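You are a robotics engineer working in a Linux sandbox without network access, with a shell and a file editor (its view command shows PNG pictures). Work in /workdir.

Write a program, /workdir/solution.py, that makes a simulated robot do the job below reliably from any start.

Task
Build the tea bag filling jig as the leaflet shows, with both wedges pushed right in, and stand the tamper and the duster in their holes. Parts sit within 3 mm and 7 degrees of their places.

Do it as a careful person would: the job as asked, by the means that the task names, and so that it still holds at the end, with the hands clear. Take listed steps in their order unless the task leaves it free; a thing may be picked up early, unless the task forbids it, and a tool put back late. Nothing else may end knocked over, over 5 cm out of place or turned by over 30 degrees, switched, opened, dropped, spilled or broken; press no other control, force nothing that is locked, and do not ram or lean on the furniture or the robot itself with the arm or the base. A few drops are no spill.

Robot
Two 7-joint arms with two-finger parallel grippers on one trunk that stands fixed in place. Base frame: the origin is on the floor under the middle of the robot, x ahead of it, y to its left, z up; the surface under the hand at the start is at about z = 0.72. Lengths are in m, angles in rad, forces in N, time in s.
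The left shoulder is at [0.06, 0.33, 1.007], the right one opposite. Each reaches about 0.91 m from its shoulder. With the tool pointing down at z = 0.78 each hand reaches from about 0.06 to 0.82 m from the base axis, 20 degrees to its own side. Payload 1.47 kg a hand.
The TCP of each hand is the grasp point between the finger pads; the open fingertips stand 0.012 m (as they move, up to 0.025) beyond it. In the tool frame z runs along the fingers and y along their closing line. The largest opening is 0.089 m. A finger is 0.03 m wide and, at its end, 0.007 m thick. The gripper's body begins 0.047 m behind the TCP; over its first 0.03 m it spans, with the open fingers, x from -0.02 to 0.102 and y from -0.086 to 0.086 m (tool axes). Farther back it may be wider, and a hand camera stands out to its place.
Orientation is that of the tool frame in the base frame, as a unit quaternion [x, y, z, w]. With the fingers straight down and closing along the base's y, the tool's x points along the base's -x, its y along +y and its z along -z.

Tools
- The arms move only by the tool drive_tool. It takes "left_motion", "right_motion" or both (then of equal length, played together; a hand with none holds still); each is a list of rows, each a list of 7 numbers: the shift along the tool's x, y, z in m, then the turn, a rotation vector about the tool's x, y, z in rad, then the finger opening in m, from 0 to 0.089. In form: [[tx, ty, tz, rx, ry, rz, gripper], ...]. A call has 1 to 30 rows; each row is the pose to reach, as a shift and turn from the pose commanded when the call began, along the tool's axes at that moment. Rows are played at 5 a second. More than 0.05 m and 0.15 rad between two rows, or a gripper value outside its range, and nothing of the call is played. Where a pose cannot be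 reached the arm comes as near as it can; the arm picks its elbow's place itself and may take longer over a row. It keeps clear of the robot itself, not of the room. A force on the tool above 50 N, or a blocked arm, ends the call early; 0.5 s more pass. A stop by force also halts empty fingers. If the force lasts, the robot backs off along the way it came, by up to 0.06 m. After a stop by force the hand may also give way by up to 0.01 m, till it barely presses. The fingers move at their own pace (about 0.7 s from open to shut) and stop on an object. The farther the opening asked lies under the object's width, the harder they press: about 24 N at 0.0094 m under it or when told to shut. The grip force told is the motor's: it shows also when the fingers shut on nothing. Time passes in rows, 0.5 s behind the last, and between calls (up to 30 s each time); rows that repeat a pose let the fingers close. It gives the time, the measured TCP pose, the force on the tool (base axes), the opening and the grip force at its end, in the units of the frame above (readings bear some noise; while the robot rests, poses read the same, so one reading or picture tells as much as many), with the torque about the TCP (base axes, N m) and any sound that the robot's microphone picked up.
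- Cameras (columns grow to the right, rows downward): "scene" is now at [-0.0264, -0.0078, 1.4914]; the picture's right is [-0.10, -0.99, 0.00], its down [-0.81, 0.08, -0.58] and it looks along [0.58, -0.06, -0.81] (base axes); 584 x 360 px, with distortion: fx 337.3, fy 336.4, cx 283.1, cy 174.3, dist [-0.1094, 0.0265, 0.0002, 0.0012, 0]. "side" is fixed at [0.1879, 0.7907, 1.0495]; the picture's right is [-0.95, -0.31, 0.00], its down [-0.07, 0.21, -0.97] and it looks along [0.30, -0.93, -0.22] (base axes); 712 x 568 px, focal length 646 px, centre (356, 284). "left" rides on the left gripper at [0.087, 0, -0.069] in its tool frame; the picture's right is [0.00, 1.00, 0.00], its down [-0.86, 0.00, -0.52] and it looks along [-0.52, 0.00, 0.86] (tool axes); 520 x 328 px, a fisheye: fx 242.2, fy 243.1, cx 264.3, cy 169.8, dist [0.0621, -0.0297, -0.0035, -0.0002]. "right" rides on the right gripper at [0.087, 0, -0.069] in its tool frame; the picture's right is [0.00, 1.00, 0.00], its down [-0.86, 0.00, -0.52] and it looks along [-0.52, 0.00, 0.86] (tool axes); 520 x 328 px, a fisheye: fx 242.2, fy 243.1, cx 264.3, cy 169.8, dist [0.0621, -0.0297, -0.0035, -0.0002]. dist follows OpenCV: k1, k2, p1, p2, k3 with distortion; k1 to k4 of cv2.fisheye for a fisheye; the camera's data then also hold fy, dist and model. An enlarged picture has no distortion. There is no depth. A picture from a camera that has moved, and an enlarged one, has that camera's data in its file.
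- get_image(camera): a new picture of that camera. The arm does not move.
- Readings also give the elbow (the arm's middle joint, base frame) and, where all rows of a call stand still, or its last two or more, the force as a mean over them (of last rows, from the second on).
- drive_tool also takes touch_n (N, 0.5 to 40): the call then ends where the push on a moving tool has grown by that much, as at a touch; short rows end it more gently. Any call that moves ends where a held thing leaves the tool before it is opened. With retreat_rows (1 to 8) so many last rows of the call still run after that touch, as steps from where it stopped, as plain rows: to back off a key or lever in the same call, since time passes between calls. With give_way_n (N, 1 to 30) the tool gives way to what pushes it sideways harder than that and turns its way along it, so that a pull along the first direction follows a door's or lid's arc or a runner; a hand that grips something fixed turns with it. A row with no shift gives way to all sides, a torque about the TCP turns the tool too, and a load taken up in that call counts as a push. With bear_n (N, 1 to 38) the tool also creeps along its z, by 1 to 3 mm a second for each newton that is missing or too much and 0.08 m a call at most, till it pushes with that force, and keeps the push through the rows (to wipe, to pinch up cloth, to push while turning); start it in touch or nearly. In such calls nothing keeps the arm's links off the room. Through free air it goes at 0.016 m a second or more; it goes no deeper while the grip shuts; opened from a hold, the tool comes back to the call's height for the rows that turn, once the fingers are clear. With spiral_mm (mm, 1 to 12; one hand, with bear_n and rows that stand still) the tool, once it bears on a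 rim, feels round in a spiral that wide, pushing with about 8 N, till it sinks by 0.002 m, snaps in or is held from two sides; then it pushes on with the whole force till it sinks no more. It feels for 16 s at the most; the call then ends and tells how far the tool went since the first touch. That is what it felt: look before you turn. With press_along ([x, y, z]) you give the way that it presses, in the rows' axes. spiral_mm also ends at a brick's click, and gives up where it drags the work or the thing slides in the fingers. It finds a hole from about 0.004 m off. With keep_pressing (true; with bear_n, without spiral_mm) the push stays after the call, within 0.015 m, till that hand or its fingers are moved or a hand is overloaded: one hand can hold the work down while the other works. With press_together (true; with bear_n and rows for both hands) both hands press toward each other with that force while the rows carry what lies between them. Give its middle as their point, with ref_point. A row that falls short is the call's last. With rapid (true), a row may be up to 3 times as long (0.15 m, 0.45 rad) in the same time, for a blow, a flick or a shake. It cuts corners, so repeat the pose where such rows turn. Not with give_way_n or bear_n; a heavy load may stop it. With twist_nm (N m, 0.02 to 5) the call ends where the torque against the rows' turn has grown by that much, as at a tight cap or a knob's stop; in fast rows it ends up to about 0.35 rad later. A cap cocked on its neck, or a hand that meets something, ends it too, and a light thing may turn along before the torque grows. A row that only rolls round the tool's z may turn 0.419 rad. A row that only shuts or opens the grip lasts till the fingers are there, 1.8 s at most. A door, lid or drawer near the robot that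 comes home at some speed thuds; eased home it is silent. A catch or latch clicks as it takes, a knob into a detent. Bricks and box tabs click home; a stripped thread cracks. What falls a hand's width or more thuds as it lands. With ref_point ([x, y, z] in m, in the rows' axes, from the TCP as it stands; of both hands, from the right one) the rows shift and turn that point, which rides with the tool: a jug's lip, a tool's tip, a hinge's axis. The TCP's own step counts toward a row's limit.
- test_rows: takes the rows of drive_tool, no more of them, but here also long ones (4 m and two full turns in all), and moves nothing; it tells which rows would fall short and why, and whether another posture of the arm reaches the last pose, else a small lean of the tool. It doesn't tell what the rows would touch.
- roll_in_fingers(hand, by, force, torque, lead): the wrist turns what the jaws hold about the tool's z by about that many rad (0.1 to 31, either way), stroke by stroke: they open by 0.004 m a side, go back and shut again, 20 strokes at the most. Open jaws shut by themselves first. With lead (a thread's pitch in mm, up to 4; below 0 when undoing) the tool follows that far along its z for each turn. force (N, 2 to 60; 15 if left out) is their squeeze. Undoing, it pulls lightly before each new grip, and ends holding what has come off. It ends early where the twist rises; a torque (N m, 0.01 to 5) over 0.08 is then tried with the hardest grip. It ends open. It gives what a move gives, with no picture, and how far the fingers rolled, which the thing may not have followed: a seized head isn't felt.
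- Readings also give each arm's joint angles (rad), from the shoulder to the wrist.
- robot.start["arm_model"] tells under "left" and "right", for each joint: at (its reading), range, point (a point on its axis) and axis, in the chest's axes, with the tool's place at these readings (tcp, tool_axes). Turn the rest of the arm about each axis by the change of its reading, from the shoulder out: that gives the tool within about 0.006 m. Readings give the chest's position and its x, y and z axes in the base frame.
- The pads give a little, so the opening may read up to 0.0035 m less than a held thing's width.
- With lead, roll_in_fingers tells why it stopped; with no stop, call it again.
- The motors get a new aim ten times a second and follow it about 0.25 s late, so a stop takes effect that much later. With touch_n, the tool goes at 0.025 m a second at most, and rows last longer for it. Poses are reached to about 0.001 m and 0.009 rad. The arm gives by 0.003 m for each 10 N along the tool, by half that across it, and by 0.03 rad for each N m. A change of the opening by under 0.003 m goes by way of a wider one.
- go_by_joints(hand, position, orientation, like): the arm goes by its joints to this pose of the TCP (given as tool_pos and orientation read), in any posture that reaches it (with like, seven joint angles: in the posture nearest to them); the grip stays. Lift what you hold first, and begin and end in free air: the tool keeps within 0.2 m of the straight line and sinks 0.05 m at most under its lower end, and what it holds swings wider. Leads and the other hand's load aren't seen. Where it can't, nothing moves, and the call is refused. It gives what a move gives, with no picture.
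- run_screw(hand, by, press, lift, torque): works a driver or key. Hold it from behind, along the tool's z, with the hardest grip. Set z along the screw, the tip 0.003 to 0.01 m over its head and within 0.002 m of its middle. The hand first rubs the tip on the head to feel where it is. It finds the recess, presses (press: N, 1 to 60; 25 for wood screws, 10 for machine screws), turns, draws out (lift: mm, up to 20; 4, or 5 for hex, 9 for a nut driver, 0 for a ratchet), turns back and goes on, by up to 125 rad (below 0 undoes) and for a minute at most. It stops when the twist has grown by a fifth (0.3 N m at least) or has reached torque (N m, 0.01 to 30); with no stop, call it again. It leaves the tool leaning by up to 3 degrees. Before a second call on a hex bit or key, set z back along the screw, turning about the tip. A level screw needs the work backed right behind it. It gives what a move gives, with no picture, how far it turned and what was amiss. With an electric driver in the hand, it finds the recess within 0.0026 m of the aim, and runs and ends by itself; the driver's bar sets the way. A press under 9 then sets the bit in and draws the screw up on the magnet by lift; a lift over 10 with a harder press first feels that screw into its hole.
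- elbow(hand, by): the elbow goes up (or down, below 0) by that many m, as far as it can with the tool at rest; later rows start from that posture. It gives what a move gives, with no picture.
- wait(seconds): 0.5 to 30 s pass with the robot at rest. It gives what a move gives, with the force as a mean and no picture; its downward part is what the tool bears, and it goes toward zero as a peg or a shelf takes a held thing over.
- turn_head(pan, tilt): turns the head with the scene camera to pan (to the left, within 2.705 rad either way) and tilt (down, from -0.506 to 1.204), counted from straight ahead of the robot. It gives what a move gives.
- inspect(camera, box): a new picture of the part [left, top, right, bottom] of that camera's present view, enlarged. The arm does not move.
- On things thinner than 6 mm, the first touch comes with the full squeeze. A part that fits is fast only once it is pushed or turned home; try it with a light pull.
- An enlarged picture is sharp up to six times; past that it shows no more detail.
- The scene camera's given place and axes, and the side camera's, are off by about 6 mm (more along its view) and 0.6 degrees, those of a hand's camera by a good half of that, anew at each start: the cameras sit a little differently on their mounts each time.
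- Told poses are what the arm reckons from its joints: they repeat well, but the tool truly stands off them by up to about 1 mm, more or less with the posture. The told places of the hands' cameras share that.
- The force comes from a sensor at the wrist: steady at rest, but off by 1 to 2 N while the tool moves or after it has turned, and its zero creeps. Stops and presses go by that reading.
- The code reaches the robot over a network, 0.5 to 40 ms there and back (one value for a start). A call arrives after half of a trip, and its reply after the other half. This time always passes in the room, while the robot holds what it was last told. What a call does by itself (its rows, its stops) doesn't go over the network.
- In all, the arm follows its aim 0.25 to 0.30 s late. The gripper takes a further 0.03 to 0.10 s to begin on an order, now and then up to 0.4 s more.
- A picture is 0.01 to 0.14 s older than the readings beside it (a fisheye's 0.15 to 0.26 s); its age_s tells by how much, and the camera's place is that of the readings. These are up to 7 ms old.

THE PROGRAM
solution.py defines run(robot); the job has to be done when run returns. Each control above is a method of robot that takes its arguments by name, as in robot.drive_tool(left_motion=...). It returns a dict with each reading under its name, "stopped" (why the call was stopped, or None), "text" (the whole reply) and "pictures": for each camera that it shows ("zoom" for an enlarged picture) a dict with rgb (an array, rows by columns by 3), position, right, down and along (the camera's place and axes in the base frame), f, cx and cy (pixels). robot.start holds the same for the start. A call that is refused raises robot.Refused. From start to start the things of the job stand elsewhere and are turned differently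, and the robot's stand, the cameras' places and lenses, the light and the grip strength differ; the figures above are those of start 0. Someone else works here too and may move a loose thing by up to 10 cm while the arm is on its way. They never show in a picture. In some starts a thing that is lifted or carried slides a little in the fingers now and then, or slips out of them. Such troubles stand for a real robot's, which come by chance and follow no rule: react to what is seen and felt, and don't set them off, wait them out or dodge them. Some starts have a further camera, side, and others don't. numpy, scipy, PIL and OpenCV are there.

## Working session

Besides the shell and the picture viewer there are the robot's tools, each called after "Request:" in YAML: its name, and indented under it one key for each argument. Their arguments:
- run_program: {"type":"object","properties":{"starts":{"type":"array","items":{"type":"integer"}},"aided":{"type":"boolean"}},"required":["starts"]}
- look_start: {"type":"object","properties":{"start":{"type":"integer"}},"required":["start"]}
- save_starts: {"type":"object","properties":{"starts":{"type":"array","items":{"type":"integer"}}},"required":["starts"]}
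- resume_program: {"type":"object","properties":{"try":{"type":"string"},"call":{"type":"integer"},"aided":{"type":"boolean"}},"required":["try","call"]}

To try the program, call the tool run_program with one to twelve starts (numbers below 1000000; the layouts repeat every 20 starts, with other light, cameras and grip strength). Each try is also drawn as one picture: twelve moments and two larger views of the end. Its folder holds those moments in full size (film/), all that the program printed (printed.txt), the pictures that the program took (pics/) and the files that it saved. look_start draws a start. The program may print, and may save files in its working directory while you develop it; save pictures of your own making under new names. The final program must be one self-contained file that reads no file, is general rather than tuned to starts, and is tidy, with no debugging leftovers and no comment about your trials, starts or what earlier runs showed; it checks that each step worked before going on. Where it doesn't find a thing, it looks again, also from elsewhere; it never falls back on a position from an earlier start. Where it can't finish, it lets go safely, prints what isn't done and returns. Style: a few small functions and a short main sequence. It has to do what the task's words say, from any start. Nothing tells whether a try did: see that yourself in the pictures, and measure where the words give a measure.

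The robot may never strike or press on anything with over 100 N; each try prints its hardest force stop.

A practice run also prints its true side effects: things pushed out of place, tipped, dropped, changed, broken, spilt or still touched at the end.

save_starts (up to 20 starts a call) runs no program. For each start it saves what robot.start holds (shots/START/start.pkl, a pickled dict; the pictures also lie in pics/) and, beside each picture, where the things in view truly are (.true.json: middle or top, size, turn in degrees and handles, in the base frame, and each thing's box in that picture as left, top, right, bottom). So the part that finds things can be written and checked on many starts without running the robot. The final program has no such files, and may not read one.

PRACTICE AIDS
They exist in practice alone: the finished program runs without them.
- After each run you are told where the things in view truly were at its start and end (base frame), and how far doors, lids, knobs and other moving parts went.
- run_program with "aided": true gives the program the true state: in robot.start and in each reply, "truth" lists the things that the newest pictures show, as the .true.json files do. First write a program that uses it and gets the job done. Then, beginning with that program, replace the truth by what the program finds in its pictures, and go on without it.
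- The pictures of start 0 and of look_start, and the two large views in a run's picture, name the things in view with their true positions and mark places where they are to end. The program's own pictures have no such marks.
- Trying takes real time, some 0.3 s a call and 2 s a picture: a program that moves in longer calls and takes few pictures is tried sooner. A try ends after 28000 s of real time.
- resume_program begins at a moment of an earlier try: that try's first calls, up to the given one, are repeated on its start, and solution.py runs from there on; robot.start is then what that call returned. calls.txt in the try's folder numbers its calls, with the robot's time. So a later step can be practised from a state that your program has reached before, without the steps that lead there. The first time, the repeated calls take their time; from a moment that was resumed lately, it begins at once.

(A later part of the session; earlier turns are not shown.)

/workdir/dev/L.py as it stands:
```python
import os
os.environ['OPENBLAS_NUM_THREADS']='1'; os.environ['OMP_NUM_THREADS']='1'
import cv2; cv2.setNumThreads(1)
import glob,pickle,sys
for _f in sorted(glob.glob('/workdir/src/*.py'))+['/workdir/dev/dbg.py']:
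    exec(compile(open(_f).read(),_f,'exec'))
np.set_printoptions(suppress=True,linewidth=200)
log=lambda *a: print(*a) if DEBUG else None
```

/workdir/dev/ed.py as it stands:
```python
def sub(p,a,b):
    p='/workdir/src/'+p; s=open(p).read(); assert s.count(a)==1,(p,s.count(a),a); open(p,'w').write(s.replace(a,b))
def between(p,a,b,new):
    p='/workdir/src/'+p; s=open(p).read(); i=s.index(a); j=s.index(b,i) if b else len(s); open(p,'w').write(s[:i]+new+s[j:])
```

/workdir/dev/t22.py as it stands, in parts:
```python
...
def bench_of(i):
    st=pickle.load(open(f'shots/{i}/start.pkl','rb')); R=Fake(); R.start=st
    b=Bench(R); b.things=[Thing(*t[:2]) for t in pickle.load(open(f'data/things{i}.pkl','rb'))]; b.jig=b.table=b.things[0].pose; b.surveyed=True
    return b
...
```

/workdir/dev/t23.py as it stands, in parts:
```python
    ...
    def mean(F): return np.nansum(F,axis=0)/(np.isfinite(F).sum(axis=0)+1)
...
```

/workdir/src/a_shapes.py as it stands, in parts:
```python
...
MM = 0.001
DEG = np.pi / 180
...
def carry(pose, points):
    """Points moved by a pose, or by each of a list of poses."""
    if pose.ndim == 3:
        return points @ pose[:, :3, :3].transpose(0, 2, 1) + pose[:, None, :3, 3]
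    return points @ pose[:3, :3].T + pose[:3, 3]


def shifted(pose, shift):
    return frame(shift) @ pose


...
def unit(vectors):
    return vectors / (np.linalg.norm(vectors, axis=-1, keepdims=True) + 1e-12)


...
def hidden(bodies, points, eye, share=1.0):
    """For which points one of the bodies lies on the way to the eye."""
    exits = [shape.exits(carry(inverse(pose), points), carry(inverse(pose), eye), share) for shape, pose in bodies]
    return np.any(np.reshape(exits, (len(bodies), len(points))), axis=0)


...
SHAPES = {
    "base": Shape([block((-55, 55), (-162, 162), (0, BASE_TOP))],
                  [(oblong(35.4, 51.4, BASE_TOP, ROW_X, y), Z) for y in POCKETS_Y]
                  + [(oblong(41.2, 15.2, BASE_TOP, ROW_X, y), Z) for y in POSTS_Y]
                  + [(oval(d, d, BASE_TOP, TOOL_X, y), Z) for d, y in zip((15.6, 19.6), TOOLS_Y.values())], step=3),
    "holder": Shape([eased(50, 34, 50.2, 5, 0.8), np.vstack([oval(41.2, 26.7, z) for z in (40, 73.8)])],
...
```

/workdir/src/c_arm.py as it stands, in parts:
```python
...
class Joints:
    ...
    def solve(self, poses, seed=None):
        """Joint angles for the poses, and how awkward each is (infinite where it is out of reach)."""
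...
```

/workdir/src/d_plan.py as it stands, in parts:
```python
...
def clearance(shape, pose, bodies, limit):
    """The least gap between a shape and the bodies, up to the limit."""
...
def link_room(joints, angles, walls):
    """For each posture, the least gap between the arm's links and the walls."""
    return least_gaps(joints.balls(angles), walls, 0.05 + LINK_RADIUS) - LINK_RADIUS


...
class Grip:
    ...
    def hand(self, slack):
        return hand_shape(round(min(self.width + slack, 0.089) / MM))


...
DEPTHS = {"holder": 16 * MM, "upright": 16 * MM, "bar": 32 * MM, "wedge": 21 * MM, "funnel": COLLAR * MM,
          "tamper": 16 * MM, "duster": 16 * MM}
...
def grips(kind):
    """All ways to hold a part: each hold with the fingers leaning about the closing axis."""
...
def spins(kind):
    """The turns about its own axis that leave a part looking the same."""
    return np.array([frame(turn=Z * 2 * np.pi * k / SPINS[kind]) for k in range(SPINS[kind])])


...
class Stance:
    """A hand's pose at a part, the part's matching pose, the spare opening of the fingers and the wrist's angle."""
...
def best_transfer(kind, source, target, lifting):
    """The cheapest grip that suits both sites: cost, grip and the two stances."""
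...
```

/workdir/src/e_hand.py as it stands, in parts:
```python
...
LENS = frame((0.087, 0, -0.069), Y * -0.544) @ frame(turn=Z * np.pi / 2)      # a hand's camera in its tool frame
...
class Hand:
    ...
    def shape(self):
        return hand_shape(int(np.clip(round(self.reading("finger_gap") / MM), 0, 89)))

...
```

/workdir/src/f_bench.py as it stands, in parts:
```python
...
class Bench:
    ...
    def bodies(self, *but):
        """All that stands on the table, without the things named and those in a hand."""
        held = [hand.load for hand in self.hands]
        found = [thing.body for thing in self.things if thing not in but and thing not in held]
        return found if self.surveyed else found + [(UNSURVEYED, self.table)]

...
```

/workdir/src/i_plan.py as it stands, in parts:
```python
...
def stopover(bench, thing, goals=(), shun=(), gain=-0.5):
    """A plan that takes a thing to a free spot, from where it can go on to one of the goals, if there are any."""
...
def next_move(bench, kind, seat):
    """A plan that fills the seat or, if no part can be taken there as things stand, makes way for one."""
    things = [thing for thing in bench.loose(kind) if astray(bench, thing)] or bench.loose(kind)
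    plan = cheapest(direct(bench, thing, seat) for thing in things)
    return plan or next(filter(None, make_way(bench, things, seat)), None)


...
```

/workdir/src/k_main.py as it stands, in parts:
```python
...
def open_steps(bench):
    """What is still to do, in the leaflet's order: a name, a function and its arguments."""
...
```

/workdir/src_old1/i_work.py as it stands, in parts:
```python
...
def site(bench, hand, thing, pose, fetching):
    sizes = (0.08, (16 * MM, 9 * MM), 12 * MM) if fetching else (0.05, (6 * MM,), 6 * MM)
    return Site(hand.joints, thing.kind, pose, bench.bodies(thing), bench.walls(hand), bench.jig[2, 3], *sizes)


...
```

View /workdir/v/a.png

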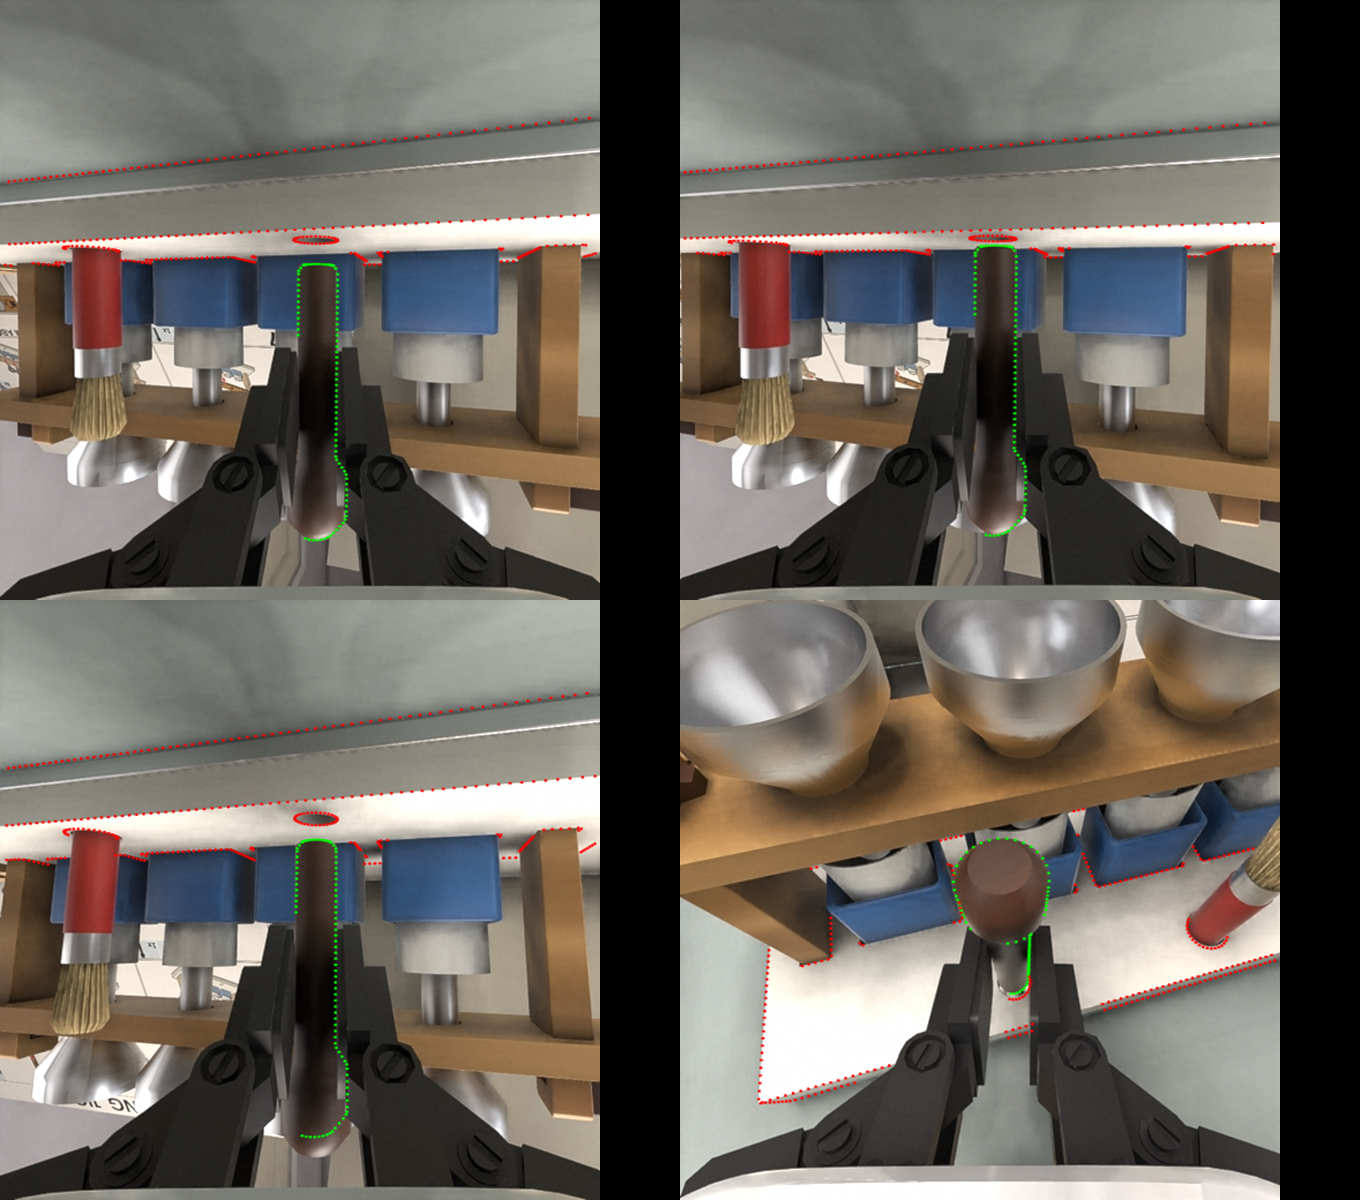

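```bash
cd /workdir; python - <<'E'
exec(open('/workdir/dev/ed.py').read())
between('d_plan.py','class Site:','def best_transfer(','''class Site:
    """The stances that one hand can take at one pose of a part, worked out as they are asked for."""

    def __init__(self, joints, kind, pose, bodies, walls, table, fetching, partners):
        self.joints, self.shape, self.bodies, self.walls = joints, SHAPES[kind], bodies + walls, walls
        hover = 0 if fetching else DEPTHS[kind] + 0.01
        self.rise, self.eye_height = (0.08, 0.07) if fetching else (hover + 0.04, hover)
        self.slacks, self.wanted = ((0.016, 0.009), 0.012) if fetching else ((0.006, 0.016), 0.006)
        dots = carry(shifted(pose, Z * hover), self.shape.dots)
        self.watched = dots[np.argsort(dots[:, 2])[::1 + len(dots) // 16]]
        self.parts, self.known = pose @ spins(kind), {}
        self.tools = np.array([self.parts @ grip.tool for grip in grips(kind)])
        lean = np.arccos(np.clip(-self.tools[..., 2, 2], -1, 1))
        tried = (lean < 66 * DEG) & (np.abs(self.tools[..., 2, 1]) < 0.7)
        if partners:
            tried &= np.any([np.isfinite(site.costs).any(axis=1, keepdims=True) for site in partners], axis=0)
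        for index in np.flatnonzero(tried.any(axis=1)):
            corners = carry(self.tools[index], grips(kind)[index].hand(0).corners)
            tried[index] &= corners[..., 2].min(axis=1) > table + 1.4 * MM
        self.costs, self.angles = np.full(lean.shape, np.inf), np.zeros((*lean.shape, 7))
        if tried.any():
            self.angles[tried], low = joints.solve(self.tools[tried])
            above, high = joints.solve(shifted(self.tools[tried], Z * self.rise))
            high[np.abs(above - self.angles[tried]).max(axis=1) > 1] = np.inf
            self.costs[tried] = 0.6 * low + 0.3 * high + (lean[tried] / (35 * DEG)) ** 2

    def best(self, index, grip, wrist=None):
        """The cheapest stance with a grip; turning the wrist away from the given angle costs extra."""
        best, costs = Stance(None, None, 0, 0, np.inf), self.costs[index]
        if wrist is not None:
            costs = costs + 5 * self.shape.radius * np.abs(self.angles[index, :, 6] - wrist)
        for k in np.argsort(costs):
            for extra, slack in enumerate(self.slacks):
                cost = costs[k] + 0.6 * extra
                if cost < best.cost:
                    if (index, k, slack) not in self.known:
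                        self.known[index, k, slack] = self.crowding(grip.hand(slack), index, k)
                    cost += self.known[index, k, slack]
                if cost < best.cost:
                    best = Stance(self.tools[index, k], self.parts[k], slack, self.angles[index, k, 6], cost)
        return best

    def crowding(self, hand, index, k):
        """A cost for how near the hand and the arm come to things on the way down, and for a poor view."""
        tool, part = self.tools[index, k], [(self.shape, self.parts[k])]
        room = min(self.wanted, link_room(self.joints, self.angles[index, k][None], self.walls)[0] - 5 * MM)
        for rise in np.array([0, 0.2, 0.45, 1]) * self.rise:
            room = clearance(hand, shifted(tool, Z * rise), self.bodies, room)
            if room < 0.2 * self.wanted or clearance(hand, shifted(tool, Z * rise), part, 2 * MM) < 2 * MM:
                return np.inf
        eye = (tool @ LENS)[:3, 3] + Z * self.eye_height
        near = [(shape, pose) for shape, pose in self.bodies
                if np.linalg.norm(carry(pose, shape.middle) - self.watched[-1]) < shape.radius + 0.1]
        grazing = max(0, 0.6 - unit(eye - self.watched[0])[2])
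        return 4 * (1 - room / self.wanted) ** 2 + 4 * hidden(near, self.watched, eye).mean() ** 2 + 10 * grazing


''')
E
cat dev/t18.py; (timeout 560 python dev/t18.py $(seq 0 9) > /tmp/a.txt 2>&1 & timeout 560 python dev/t18.py $(seq 10 19) > /tmp/b.txt 2>&1; wait); cat /tmp/a.txt /tmp/b.txt | cut -c1-220
```

```text
exec(open('/workdir/dev/L.py').read())
# plan whole builds offline from the true layouts, including routes
class Fake:
    Refused=KeyError
for i in map(int,sys.argv[1:]):
    st=pickle.load(open(f'shots/{i}/start.pkl','rb')); R=Fake(); R.start=st
    b=Bench(R); b.jig=b.table=pickle.load(open(f'data/things{i}.pkl','rb'))[0][1]; b.surveyed=True; b.things=[Thing('base',b.jig)]
    if os.path.exists(f'data/things{i}.pkl'): b.things=[Thing(*t[:2]) for t in pickle.load(open(f'data/things{i}.pkl','rb'))]
    else:
        for kind in LOOKS: find(b,kind,vs,rests(kind)[:1])
        pickle.dump([(t.kind,t.pose) for t in b.things],open(f'data/things{i}.pkl','wb'))
    out=[]; t0=time.time()
    for n in range(25):
        step=next(open_steps(b),None)
        if step is None: break
        if step[1] is not bring: continue
        kind,seat=step[2:]; things=b.loose(kind)
        t=time.time(); plan=next_move(b,kind,seat)
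        if not plan: out.append('STUCK '+kind); break
        tag='' if sits(kind,plan.down.part,seat) else f'WAY({time.time()-t:.0f}s)'
        h=plan.hand; s=f"{tag}{plan.thing.kind[:2]}{h.name[0].upper()}{plan.cost:.1f}"
        if kind in('tamper','duster'): s+=f"@{np.degrees(np.arctan2(*plan.down.tool[1::-1,0])):.0f}/{np.degrees(np.arccos(-plan.down.tool[2,2])):.0f}"
        h.aim=plan.up.tool; b.readings[h.name+'_joint angles']=h.joints.solve(h.aim[None])[0][0]; b.readings[h.name+'_finger_gap']=plan.grip.width
        h.load,h.grasp=plan.thing,inverse(plan.grip.tool); k=plan.thing.kind
        goal=shifted(plan.down.tool,Z*0.025) if tag else shifted(plan.down.tool,Z*0.02+(seat[:3,0] if k=='wedge' else Z)*(DEPTHS.get(k,0.016)+0.003))
        if not(tag and k=='bar'):
            try:
                r=b.route(h,goal); s+='v'*(len(r)-2)+(f"^{max(p[2,3] for p,_ in r)-0.72:.2f}" if len(r)>2 else '')
            except Trouble: s+='NOROUTE'; r=[0]*3
            if len(r)>2 and os.environ.get('WHY'):
                A,B=b.lifts(h,h.aim,h.reading('joint angles')),b.lifts(h,goal); print(s,'lifts',len(A),len(B),np.round(h.aim[:3,3],2),np.round(goal[:3,3],2))
                if A and B:
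                  for a,c in ((A[0],B[0]),(A[-1],B[-1])):
                    path=np.linspace(a[1],c[1],11); P=h.joints.forward(path)[0]; t,w=b.room(h,P,path)
                    print('   ',np.round(a[1],2),np.round(c[1],2),'\n     t',np.round(t*1000).astype(int),'w',np.round(w*1000).astype(int),'l',np.round(link_room(h.joints,path,b.walls(h))*1000).astype(int))
        h.load=None; plan.thing.pose=plan.down.part; out.append(s)
    print(i,*out,f'{time.time()-t0:.0f}s',flush=True)
0 hoR0.3 hoR0.0 hoR0.4 hoR0.1 upR0.4 upR0.5 baR0.5 weR1.6 weL5.1 fuR0.6v^0.32 fuR0.6 fuL0.3v^0.24 fuL0.1 taR0.5@180/0 duR0.7@165/10 22s
1 hoR0.0 hoR0.1 hoR0.2 hoR0.6 upR0.2 upR0.3 baR1.4 weR2.3 weL1.8 fuR0.3 fuR0.4 fuL0.2v^0.25 fuL1.0 taR0.5@165/10 duR0.7@165/10 23s
2 hoR0.2 hoR0.8 hoR2.1 hoR4.7 upR0.8 upR0.8 WAY(12s)fuR1.7v^0.18 WAY(11s)baL11.2 baL0.5 weR2.8 weL1.5 fuR0.0 fuL0.1 fuL0.0 fuL0.1 taR0.4@-180/0 duR0.7@165/10 52s
3 hoR0.2 hoR0.4 hoR0.4 hoR3.8 upR0.3 upR0.5 baR2.7 weR2.0 weL1.8 fuR0.4 fuR0.8 fuL0.3 fuL0.0 taR0.5@165/10 duR0.7@165/10 32s
4 hoR0.4 hoR0.3 hoR0.4 hoR0.7 upR0.6 upR0.3 baR0.7 weR2.6 weR3.9 fuR0.3 fuR0.5 fuL0.5 fuL0.2 taR0.5@165/10 duR0.7@165/10 27s
5 hoR0.1 hoR0.2 hoR0.3 hoR1.5 upR0.1 upR0.5 baR2.9 weR2.3 weL1.5 fuR0.7 fuL1.1 fuL0.9 fuL0.4 taR0.6@165/10 duR0.6@165/10 29s
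6 hoR0.1 hoR0.1 hoR0.4 hoR2.7v^0.27 upR0.3 upR1.5 baR1.4 weR2.2 weL1.5 fuR0.3 fuL0.4 fuL0.2 fuL0.1 taR0.4@180/0 duR0.6@165/10 32s
7 hoR0.1 hoR0.3 hoR0.5 hoR2.5 upR0.5 upR0.9v^0.22 WAY(14s)baR7.0 baR0.1 weL2.9 weL2.1 fuL0.4v^0.28 fuL0.1 fuL0.0 fuL0.1 taR0.4@180/0 duR0.6@180/0 56s
8 hoR0.2 hoR0.2 hoR0.4 hoR0.1 upR0.2 upR1.6v^0.38 baR1.4 weR2.5 weL2.3 fuR0.3 fuR0.5 fuL0.3 fuL0.0 taR0.5@-180/0 duR0.7@165/10 31s
9 hoR0.0 hoR0.0 hoR0.7 WAY(6s)hoR1.3 hoR0.4 upR0.4 upR0.5 baR2.4 weR2.1 WAY(3s)weL3.8 weR2.6 fuR0.0 fuR0.4 fuL1.9 fuL1.2 taR0.5@165/10 duR0.7@165/10 37s
10 hoR0.0 hoR0.1 hoR0.4v^0.16 hoR2.2 upR0.2 upR1.3 baL1.0 weL12.8 weL1.7 fuL0.9v^0.28 fuL0.3 fuL0.2 fuL0.1 taR0.4@180/0 duR0.6@165/10 24s
11 hoR0.2 hoR0.2 hoR0.6 hoR1.1 upR0.1 upR1.8v^0.24 baR0.2 weR1.9 weL1.8 fuR1.2v^0.37 fuR1.3 fuL0.6v^0.24 fuL2.0 taR0.5@165/10 duR0.7@165/10 24s
12 hoR0.2 hoR0.3 hoR0.8 WAY(4s)hoR0.9 hoR0.1 upR0.2 upR0.2 baR0.5 weR1.8 weL5.7 fuR0.7 fuL0.3 fuL0.1 fuL0.0 taR0.4@180/0 duR0.7@165/10 30s
13 hoR0.1 hoR0.2 hoR0.4 hoR0.4 upR0.1 upR0.4 baR0.4 weR2.5 weL1.8 fuR0.5 fuL0.5v^0.24 fuL0.2 fuL0.2 taR0.4@-180/0 duR0.7@165/10 24s
14 hoR0.6 hoR0.3 hoR0.7 WAY(5s)hoR2.4 hoR0.7v^0.16 upR0.1 upR1.4 baL3.3 weL4.9NOROUTE WAY(8s)fuL0.0 weL4.3 fuR0.3 fuL0.3 fuL0.2 fuL0.1 taR0.4@-180/0 duR0.6@165/10 41s
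15 hoR0.1 hoR0.1 hoR0.2 hoR4.2 upR0.4 upR0.8 baL0.5 weR2.8 weL1.6 fuL0.3v^0.26 fuL0.1 fuL0.1 fuL0.2 taR0.4@-180/0 duR0.6@165/10 35s
16 hoR0.4 hoR0.5 hoR0.5 WAY(3s)hoR1.7 hoR0.0 upR0.0 upR0.6 baR1.3 weR1.6 weL8.3 fuR0.3 fuR0.4 fuL1.0v^0.25 fuL0.6 taR0.5@165/10 duR0.7@165/10 33s
17 hoR0.4 hoR0.7 hoR1.1 hoR0.9 upR0.2 upR0.6 WAY(15s)baL7.5 baR1.7 weR1.8 weL1.6 fuR0.1 fuR0.4 fuL0.8 fuL0.3 taR0.5@165/10 duR0.6@165/10 43s
18 hoR0.2 hoR0.3 hoR0.6 hoR1.4 upR0.4 upR0.5 baR0.6 weR2.0 weL1.9 fuL0.6v^0.24 fuL0.3 fuL0.2 fuL0.2 taR0.4@180/0 duR0.7@165/10 30s
19 hoR0.1 hoR0.0 hoR0.5v^0.24 hoR1.5 upR0.1 upR0.7 baR0.1 weR3.3 weL1.7 fuR0.6 fuR1.2 fuL0.9 fuL1.9 taR0.5@165/10 duR0.6@165/10 29s
```

```bash
cd /workdir; cat > dev/t40.py <<'E'
exec(open('/workdir/dev/t22.py').read().split("def case")[0])
for i in map(int,sys.argv[1:]):
    b=bench_of(i)
    for n in range(25):
        step=next(open_steps(b),None)
        if step is None or step[2]=='funnel': break
        kind,seat=step[2:]; plan=next_move(b,kind,seat)
        if plan.cost>3.5:
            f=lambda s:f"cost {s.cost:.1f} lean {np.degrees(np.arccos(-s.tool[2,2])):.0f} camz {s.tool[2,0]:.2f} head {np.degrees(np.arctan2(*s.tool[1::-1,0])):.0f} slack {s.slack} room {1000*clearance(plan.grip.hand(s.slack),s.tool,b.bodies(plan.thing),0.02):.0f}"
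            alt=stopover(b,plan.thing,[seat]) if plan.thing.kind==kind!='bar' else None
            print(i,plan.thing.kind,plan.hand.name,f'{plan.cost:.1f} grip {plan.grip.cost:.1f} w{plan.grip.width}','| up',f(plan.up),'| down',f(plan.down),'| alt',alt and round(alt.cost,1),flush=True)
        plan.thing.pose=plan.down.part
E
(timeout 560 python dev/t40.py 0 2 3 4 10 > /tmp/a.txt 2>&1 & timeout 560 python dev/t40.py 12 14 15 16 9 > /tmp/b.txt 2>&1; wait); cat /tmp/a.txt /tmp/b.txt | cut -c1-220
```

```text
0 wedge left 5.1 grip 0.0 w0.018000000000000002 | up cost 3.0 lean 20 camz 0.34 head 77 slack 0.016 room 3 | down cost 2.1 lean 20 camz 0.34 head 90 slack 0.016 room 3 | alt 5.3
2 holder right 4.7 grip 0.4 w0.034 | up cost 3.8 lean 20 camz -0.34 head -10 slack 0.009 room 2 | down cost 0.5 lean 20 camz -0.34 head -90 slack 0.006 room 14 | alt 1.0
2 bar left 11.2 grip 7.8 w0.054 | up cost 0.9 lean 20 camz 0.34 head -90 slack 0.016 room 12 | down cost 2.5 lean 20 camz 0.34 head -90 slack 0.006 room 16 | alt None
3 holder right 3.8 grip 0.0 w0.034 | up cost 3.1 lean 30 camz 0.50 head -145 slack 0.016 room 5 | down cost 0.7 lean 30 camz 0.50 head 90 slack 0.006 room 8 | alt 3.1
4 wedge right 3.9 grip 0.0 w0.018000000000000002 | up cost 1.8 lean 20 camz 0.34 head -161 slack 0.016 room 7 | down cost 2.0 lean 20 camz 0.34 head 90 slack 0.016 room 3 | alt 3.9
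10 wedge left 12.8 grip 1.0 w0.018000000000000002 | up cost 7.1 lean 60 camz 0.87 head -36 slack 0.009 room 5 | down cost 4.7 lean 60 camz 0.87 head -90 slack 0.016 room 3 | alt 2.7
12 wedge left 5.7 grip 0.0 w0.018000000000000002 | up cost 2.0 lean 20 camz -0.34 head -9 slack 0.016 room 5 | down cost 3.7 lean 20 camz -0.34 head 90 slack 0.016 room 3 | alt 4.7
14 wedge left 4.9 grip 1.0 w0.018000000000000002 | up cost 1.0 lean 30 camz 0.50 head -111 slack 0.016 room 10 | down cost 3.0 lean 30 camz 0.50 head -90 slack 0.016 room 3 | alt 1.9
14 wedge left 4.3 grip 0.0 w0.018000000000000002 | up cost 0.6 lean 20 camz -0.34 head 5 slack 0.016 room 10 | down cost 3.7 lean 20 camz -0.34 head 90 slack 0.016 room 3 | alt 3.3
15 holder right 4.2 grip 0.0 w0.034 | up cost 3.5 lean 30 camz 0.50 head -86 slack 0.009 room 5 | down cost 0.7 lean 30 camz 0.50 head 90 slack 0.006 room 8 | alt 1.3
16 wedge left 8.3 grip 1.5 w0.018000000000000002 | up cost 3.4 lean 50 camz 0.77 head 86 slack 0.016 room 8 | down cost 3.4 lean 50 camz 0.77 head -90 slack 0.006 room 3 | alt 3.0
9 wedge left 3.8 grip 0.0 w0.018000000000000002 | up cost 0.3 lean 0 camz -0.00 head 132 slack 0.016 room 19 | down cost 0.8 lean 0 camz 0.00 head -45 slack 0.006 room 20 | alt 3.8
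```

```bash
cd /workdir; ls; wc -l src/*.py; cat dev/build.sh; cat src/i_plan.py
```

```text
data
dev
pics
runs
shots
solution.py
src
src_old1
src_old2
src_old3
src_old4
src_old5
start0
v
  256 src/a_shapes.py
  219 src/b_vision.py
   63 src/c_arm.py
  246 src/d_plan.py
   84 src/e_hand.py
  143 src/f_bench.py
   90 src/g_survey.py
  266 src/h_find.py
  183 src/i_plan.py
  280 src/j_work.py
   65 src/k_main.py
 1895 total
#!/bin/bash
cd /workdir
if [ $# -eq 0 ]; then cat src/*.py | grep -v '#dev$' > solution.py; else cat src/*.py > solution.py; fi
for f in "$@"; do cat dev/$f.py >> solution.py; done
python -c "import ast;ast.parse(open('solution.py').read())"; wc -l solution.py


# ---------------------------------------------------------------- choosing what to move, and how

@dataclass
class Plan:
    cost: float
    hand: Hand
    thing: Thing
    grip: Grip
    up: Stance
    down: Stance


def passage(bench, thing, pose):
    """A test of whether a thing can go from a pose through some shifts without running into another."""
    shape = SHAPES[thing.kind]
    gaps = [(body, min(clearance(shape, pose, [body], 0.01) - 1.5 * MM, MM)) for body in bench.bodies(thing)]
    return lambda path: all(clearance(shape, shifted(pose, step), [body], 0.01) > gap for step in path for body, gap in gaps)


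def way_out(bench, thing, pose):
    """The least level shift after which a thing can be lifted from a pose without meeting another, or None."""
    free, sunk = passage(bench, thing, pose), clearance(SHAPES[thing.kind], pose, bench.bodies(thing), 0.01) < -4.5 * MM
    for reach, turn in [(0, 0), *product(() if sunk else (0.015, 0.03, 0.05, 0.08), (180, 135, 225, 90, 270))]:
        shift = carry(frame(turn=Z * turn * DEG), X * reach)
        if free([shift * share + Z * 4 * MM for share in (0.25, 0.5, 0.75)] + [shift + Z * z for z in np.arange(1, 11) / 100]):
            return shift
    return None


def sites(bench, thing, pose, fetching, partners=()):
    """For each hand, its stances for taking a thing from a pose (those tried before cost more) or for leaving it.

    Only grips that also suit the partners, the sites at the other end of the move, are worked out.
    """
    if fetching and way_out(bench, thing, pose) is None:
        return []
    table = min(bench.jig[2, 3], lowest(SHAPES[thing.kind], pose))
    found = [Site(hand.joints, thing.kind, pose, bench.bodies(thing), bench.walls(hand), table, fetching,
                  [pair[k] for pair in partners if pair]) for k, hand in enumerate(bench.hands)]
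    for site, tool in product(found, bench.tried if fetching else ()):
        site.costs += 0.7 * np.all(np.abs(site.tools - tool) < (0.4, 0.4, 0.4, 0.02), axis=(2, 3))
    return found


def cheapest(plans):
    return min(filter(None, plans), key=lambda plan: plan.cost, default=None)


def transfer(bench, thing, sources, targets, lifting=True):
    """The best plan for moving a thing between two lists of sites, or None."""
    found = [(hand, *best_transfer(thing.kind, source, target, lifting))
             for hand, source, target in zip(bench.hands, sources, targets)]
    return cheapest(Plan(cost, hand, thing, *rest) for hand, cost, *rest in found if np.isfinite(cost))


def direct(bench, thing, pose, lifting=True):
    return transfer(bench, thing, sites(bench, thing, thing.pose, True), sites(bench, thing, pose, False), lifting)


def free_places(bench, thing, count, shun=()):
    """The roomiest places on the table, well apart and not near the things to be shunned."""
    places = carry(bench.table, block(range(-170, 41, 10), range(-350, 351, 10), (0,)) * MM)
    bodies = bench.bodies(thing) + [(SURROUNDINGS, bench.table)]
    marks = least_gaps(places[:, None] + np.array([Z * 0.01, Z * 0.07]), bodies, 0.1)
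    roomy, found = marks > SHAPES[thing.kind].radius * 0.7 + 0.01, []
    marks -= 0.05 * np.linalg.norm(places - thing.middle, axis=1)
    roomy &= least_gaps(places[:, None], [other.body for other in shun], 0.2) > 0.09 + SHAPES[thing.kind].radius
    while len(found) < count and roomy.any():
        found.append(places[roomy][marks[roomy].argmax()])
        roomy &= np.linalg.norm(places - found[-1], axis=1) > 0.08
    return found


def spots(bench, thing, place, rest):
    """The poses in which a thing can be left at a place to rest in one way; an overturned wedge may tip into it."""
    shape, lying = SHAPES[thing.kind], [rest]
    if thing.kind == "wedge" and thing.pose[2, 2] < 0.9:
        tilt = 20 * DEG if abs(rest[2, 0]) > 0.5 else 30 * DEG
        lying += [frame(turn=axis * tilt) @ rest for axis in (X, -X, Y, -Y)]
    headings = 8 if rest[2, 2] < 0.99 else max(1, 8 // SPINS[thing.kind])
    poses = [frame(place - Z * lowest(shape, pose), Z * k * np.pi / 4) @ pose for pose in lying for k in range(headings)]
    return [pose for pose in poses if clearance(shape, pose, bench.bodies(thing), 0.01) > 8 * MM]


def better_rests(thing, gain):
    """The ways to rest in which a thing is more upright than now, by the gain at least."""
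    return [rest for rest in rests(thing.kind) if rest[2, 2] > thing.pose[2, 2] + gain]


def stopover(bench, thing, goals=(), shun=(), gain=-0.5):
    """A plan that takes a thing to a free spot, from where it can go on to one of the goals, if there are any."""
    sources, targets = sites(bench, thing, thing.pose, True), [sites(bench, thing, goal, False) for goal in goals]
    for rest, place in product(better_rests(thing, gain), free_places(bench, thing, 4, shun)):
        plans = []
        for spot in spots(bench, thing, place, rest):
            plan = onward = transfer(bench, thing, sources, sites(bench, thing, spot, False, [sources]))
            if plan and targets:
                again = sites(bench, thing, laid_flat(thing.kind, spot, place[2]), True, targets)
                onward = cheapest(transfer(bench, thing, again, target) for target in targets)
            if onward:
                plans.append(replace(plan, cost=plan.cost + onward.cost))
        if plans:
            return cheapest(plans)
    return None


def slide(bench, thing, goal):
    """A plan that slides a thing a little, to where it can be taken to the goal."""
    targets = sites(bench, thing, goal, False)
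    for shift in (-0.012, -0.007, 0.012, -0.02):
        pose = shifted(thing.pose, X * shift)
        if (clearance(SHAPES[thing.kind], pose, bench.bodies(thing), 0.01) > 3 * MM
                and transfer(bench, thing, sites(bench, thing, pose, True), targets)):
            return direct(bench, thing, pose, lifting=False)
    return None


def astray(bench, thing):
    """Whether a loose part has fallen over or lies on the jig."""
    return thing.pose[2, 2] < 0.99 or clearance(*thing.body, [bench.things[0].body], 0.01) < 2 * MM


def make_way(bench, things, goal):
    """Plans, or None, for a first move that helps one of the things to the goal, the plainest first."""
    for thing in things:
        yield slide(bench, thing, goal) if thing.kind == "bar" else stopover(bench, thing, [goal])
    for thing in things:
        yield stopover(bench, thing, gain=0.5)
        for rest in better_rests(thing, 0.5)[-1:]:
            goals = [spot for place in free_places(bench, thing, 2) for spot in spots(bench, thing, place, rest)]
            yield stopover(bench, thing, goals) if goals else None
    gaps = {other: min(clearance(*other.body, [thing.body], 0.1) for thing in things if thing is not other)
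            for other in bench.loose(*DEPTHS) if other.kind != "bar" and things != [other]}
    for other in sorted(gaps, key=gaps.get):
        if gaps[other] < 0.08:
            yield stopover(bench, other, shun=things)
    for thing in things:
        if clearance(*thing.body, bench.bodies(thing), 0.02) < 8 * MM:
            yield stopover(bench, thing)


def next_move(bench, kind, seat):
    """A plan that fills the seat or, if no part can be taken there as things stand, makes way for one."""
    things = [thing for thing in bench.loose(kind) if astray(bench, thing)] or bench.loose(kind)
    plan = cheapest(direct(bench, thing, seat) for thing in things)
    return plan or next(filter(None, make_way(bench, things, seat)), None)


def ways_into_the_open(bench, thing):
    """Level shifts that give a thing more room or bring it nearer to the middle of the table, the best first."""
    shape, free = SHAPES[thing.kind], passage(bench, thing, thing.pose)
    others, middle = bench.bodies(thing) + [(SURROUNDINGS, bench.table)], carry(bench.table, -X * 0.12)

    def openness(shift):
        far = np.linalg.norm(np.maximum(np.abs(thing.middle + shift - middle)[:2] - (0.05, 0.3), 0))
        return clearance(shape, shifted(thing.pose, shift), others, 0.06) - 0.5 * far

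    shifts = [carry(frame(turn=Z * turn), X * reach) for turn in np.arange(16) * np.pi / 8 for reach in (0.04, 0.07)]
    shifts = [shift for shift in shifts if openness(shift) > openness(0 * X) + 0.01
              and free(np.outer((0.1, 0.2, 0.4, 0.6, 0.8, 1), shift))]
    return sorted(shifts, key=openness, reverse=True)


def drag_plan(bench, thing):
    """A hand, a pose in which its shut fingertips bear on top of a thing, and a shift to draw it by; or None."""
    skin = carry(thing.pose, SHAPES[thing.kind].skin)
    top = skin[skin[:, 2] > skin[:, 2].max() - 1.5 * MM].mean(axis=0)
    ways = list(product(np.arange(0, 360, 22.5), (0, -25, 25), (0, -10, 10)))
    tools = np.array([frame(top, Z * heading * DEG) @ frame(turn=X * lean * DEG) @ POINTING_DOWN
                      @ frame(X * aside * MM - Z * fingertip(0)) for heading, lean, aside in ways])
    options = []
    for hand, shift in product(bench.hands, ways_into_the_open(bench, thing)[:6]):
        (angles, start), (_, end) = hand.joints.solve(tools), hand.joints.solve(shifted(tools, shift + Z * 0.05))
        costs = start + end + [abs(lean) / 25 + abs(aside) / 20 for _, lean, aside in ways]
        costs[link_room(hand.joints, angles, bench.walls(hand)) < 0.01] = np.inf
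        for k in filter(lambda k: np.isfinite(costs[k]), np.argsort(costs)):
            if all(clearance(hand_shape(0), shifted(tools[k], step), bench.bodies(thing) + bench.walls(hand), 0.01) > 2.5 * MM
                   for step in (0 * Z, 0.02 * Z, 0.05 * Z, 0.2 * shift, 0.5 * shift, shift)):
                options.append((costs[k] + 0.3 * len(options), hand, tools[k], shift))
                break
    return min(options, key=itemgetter(0))[1:] if options else None
```

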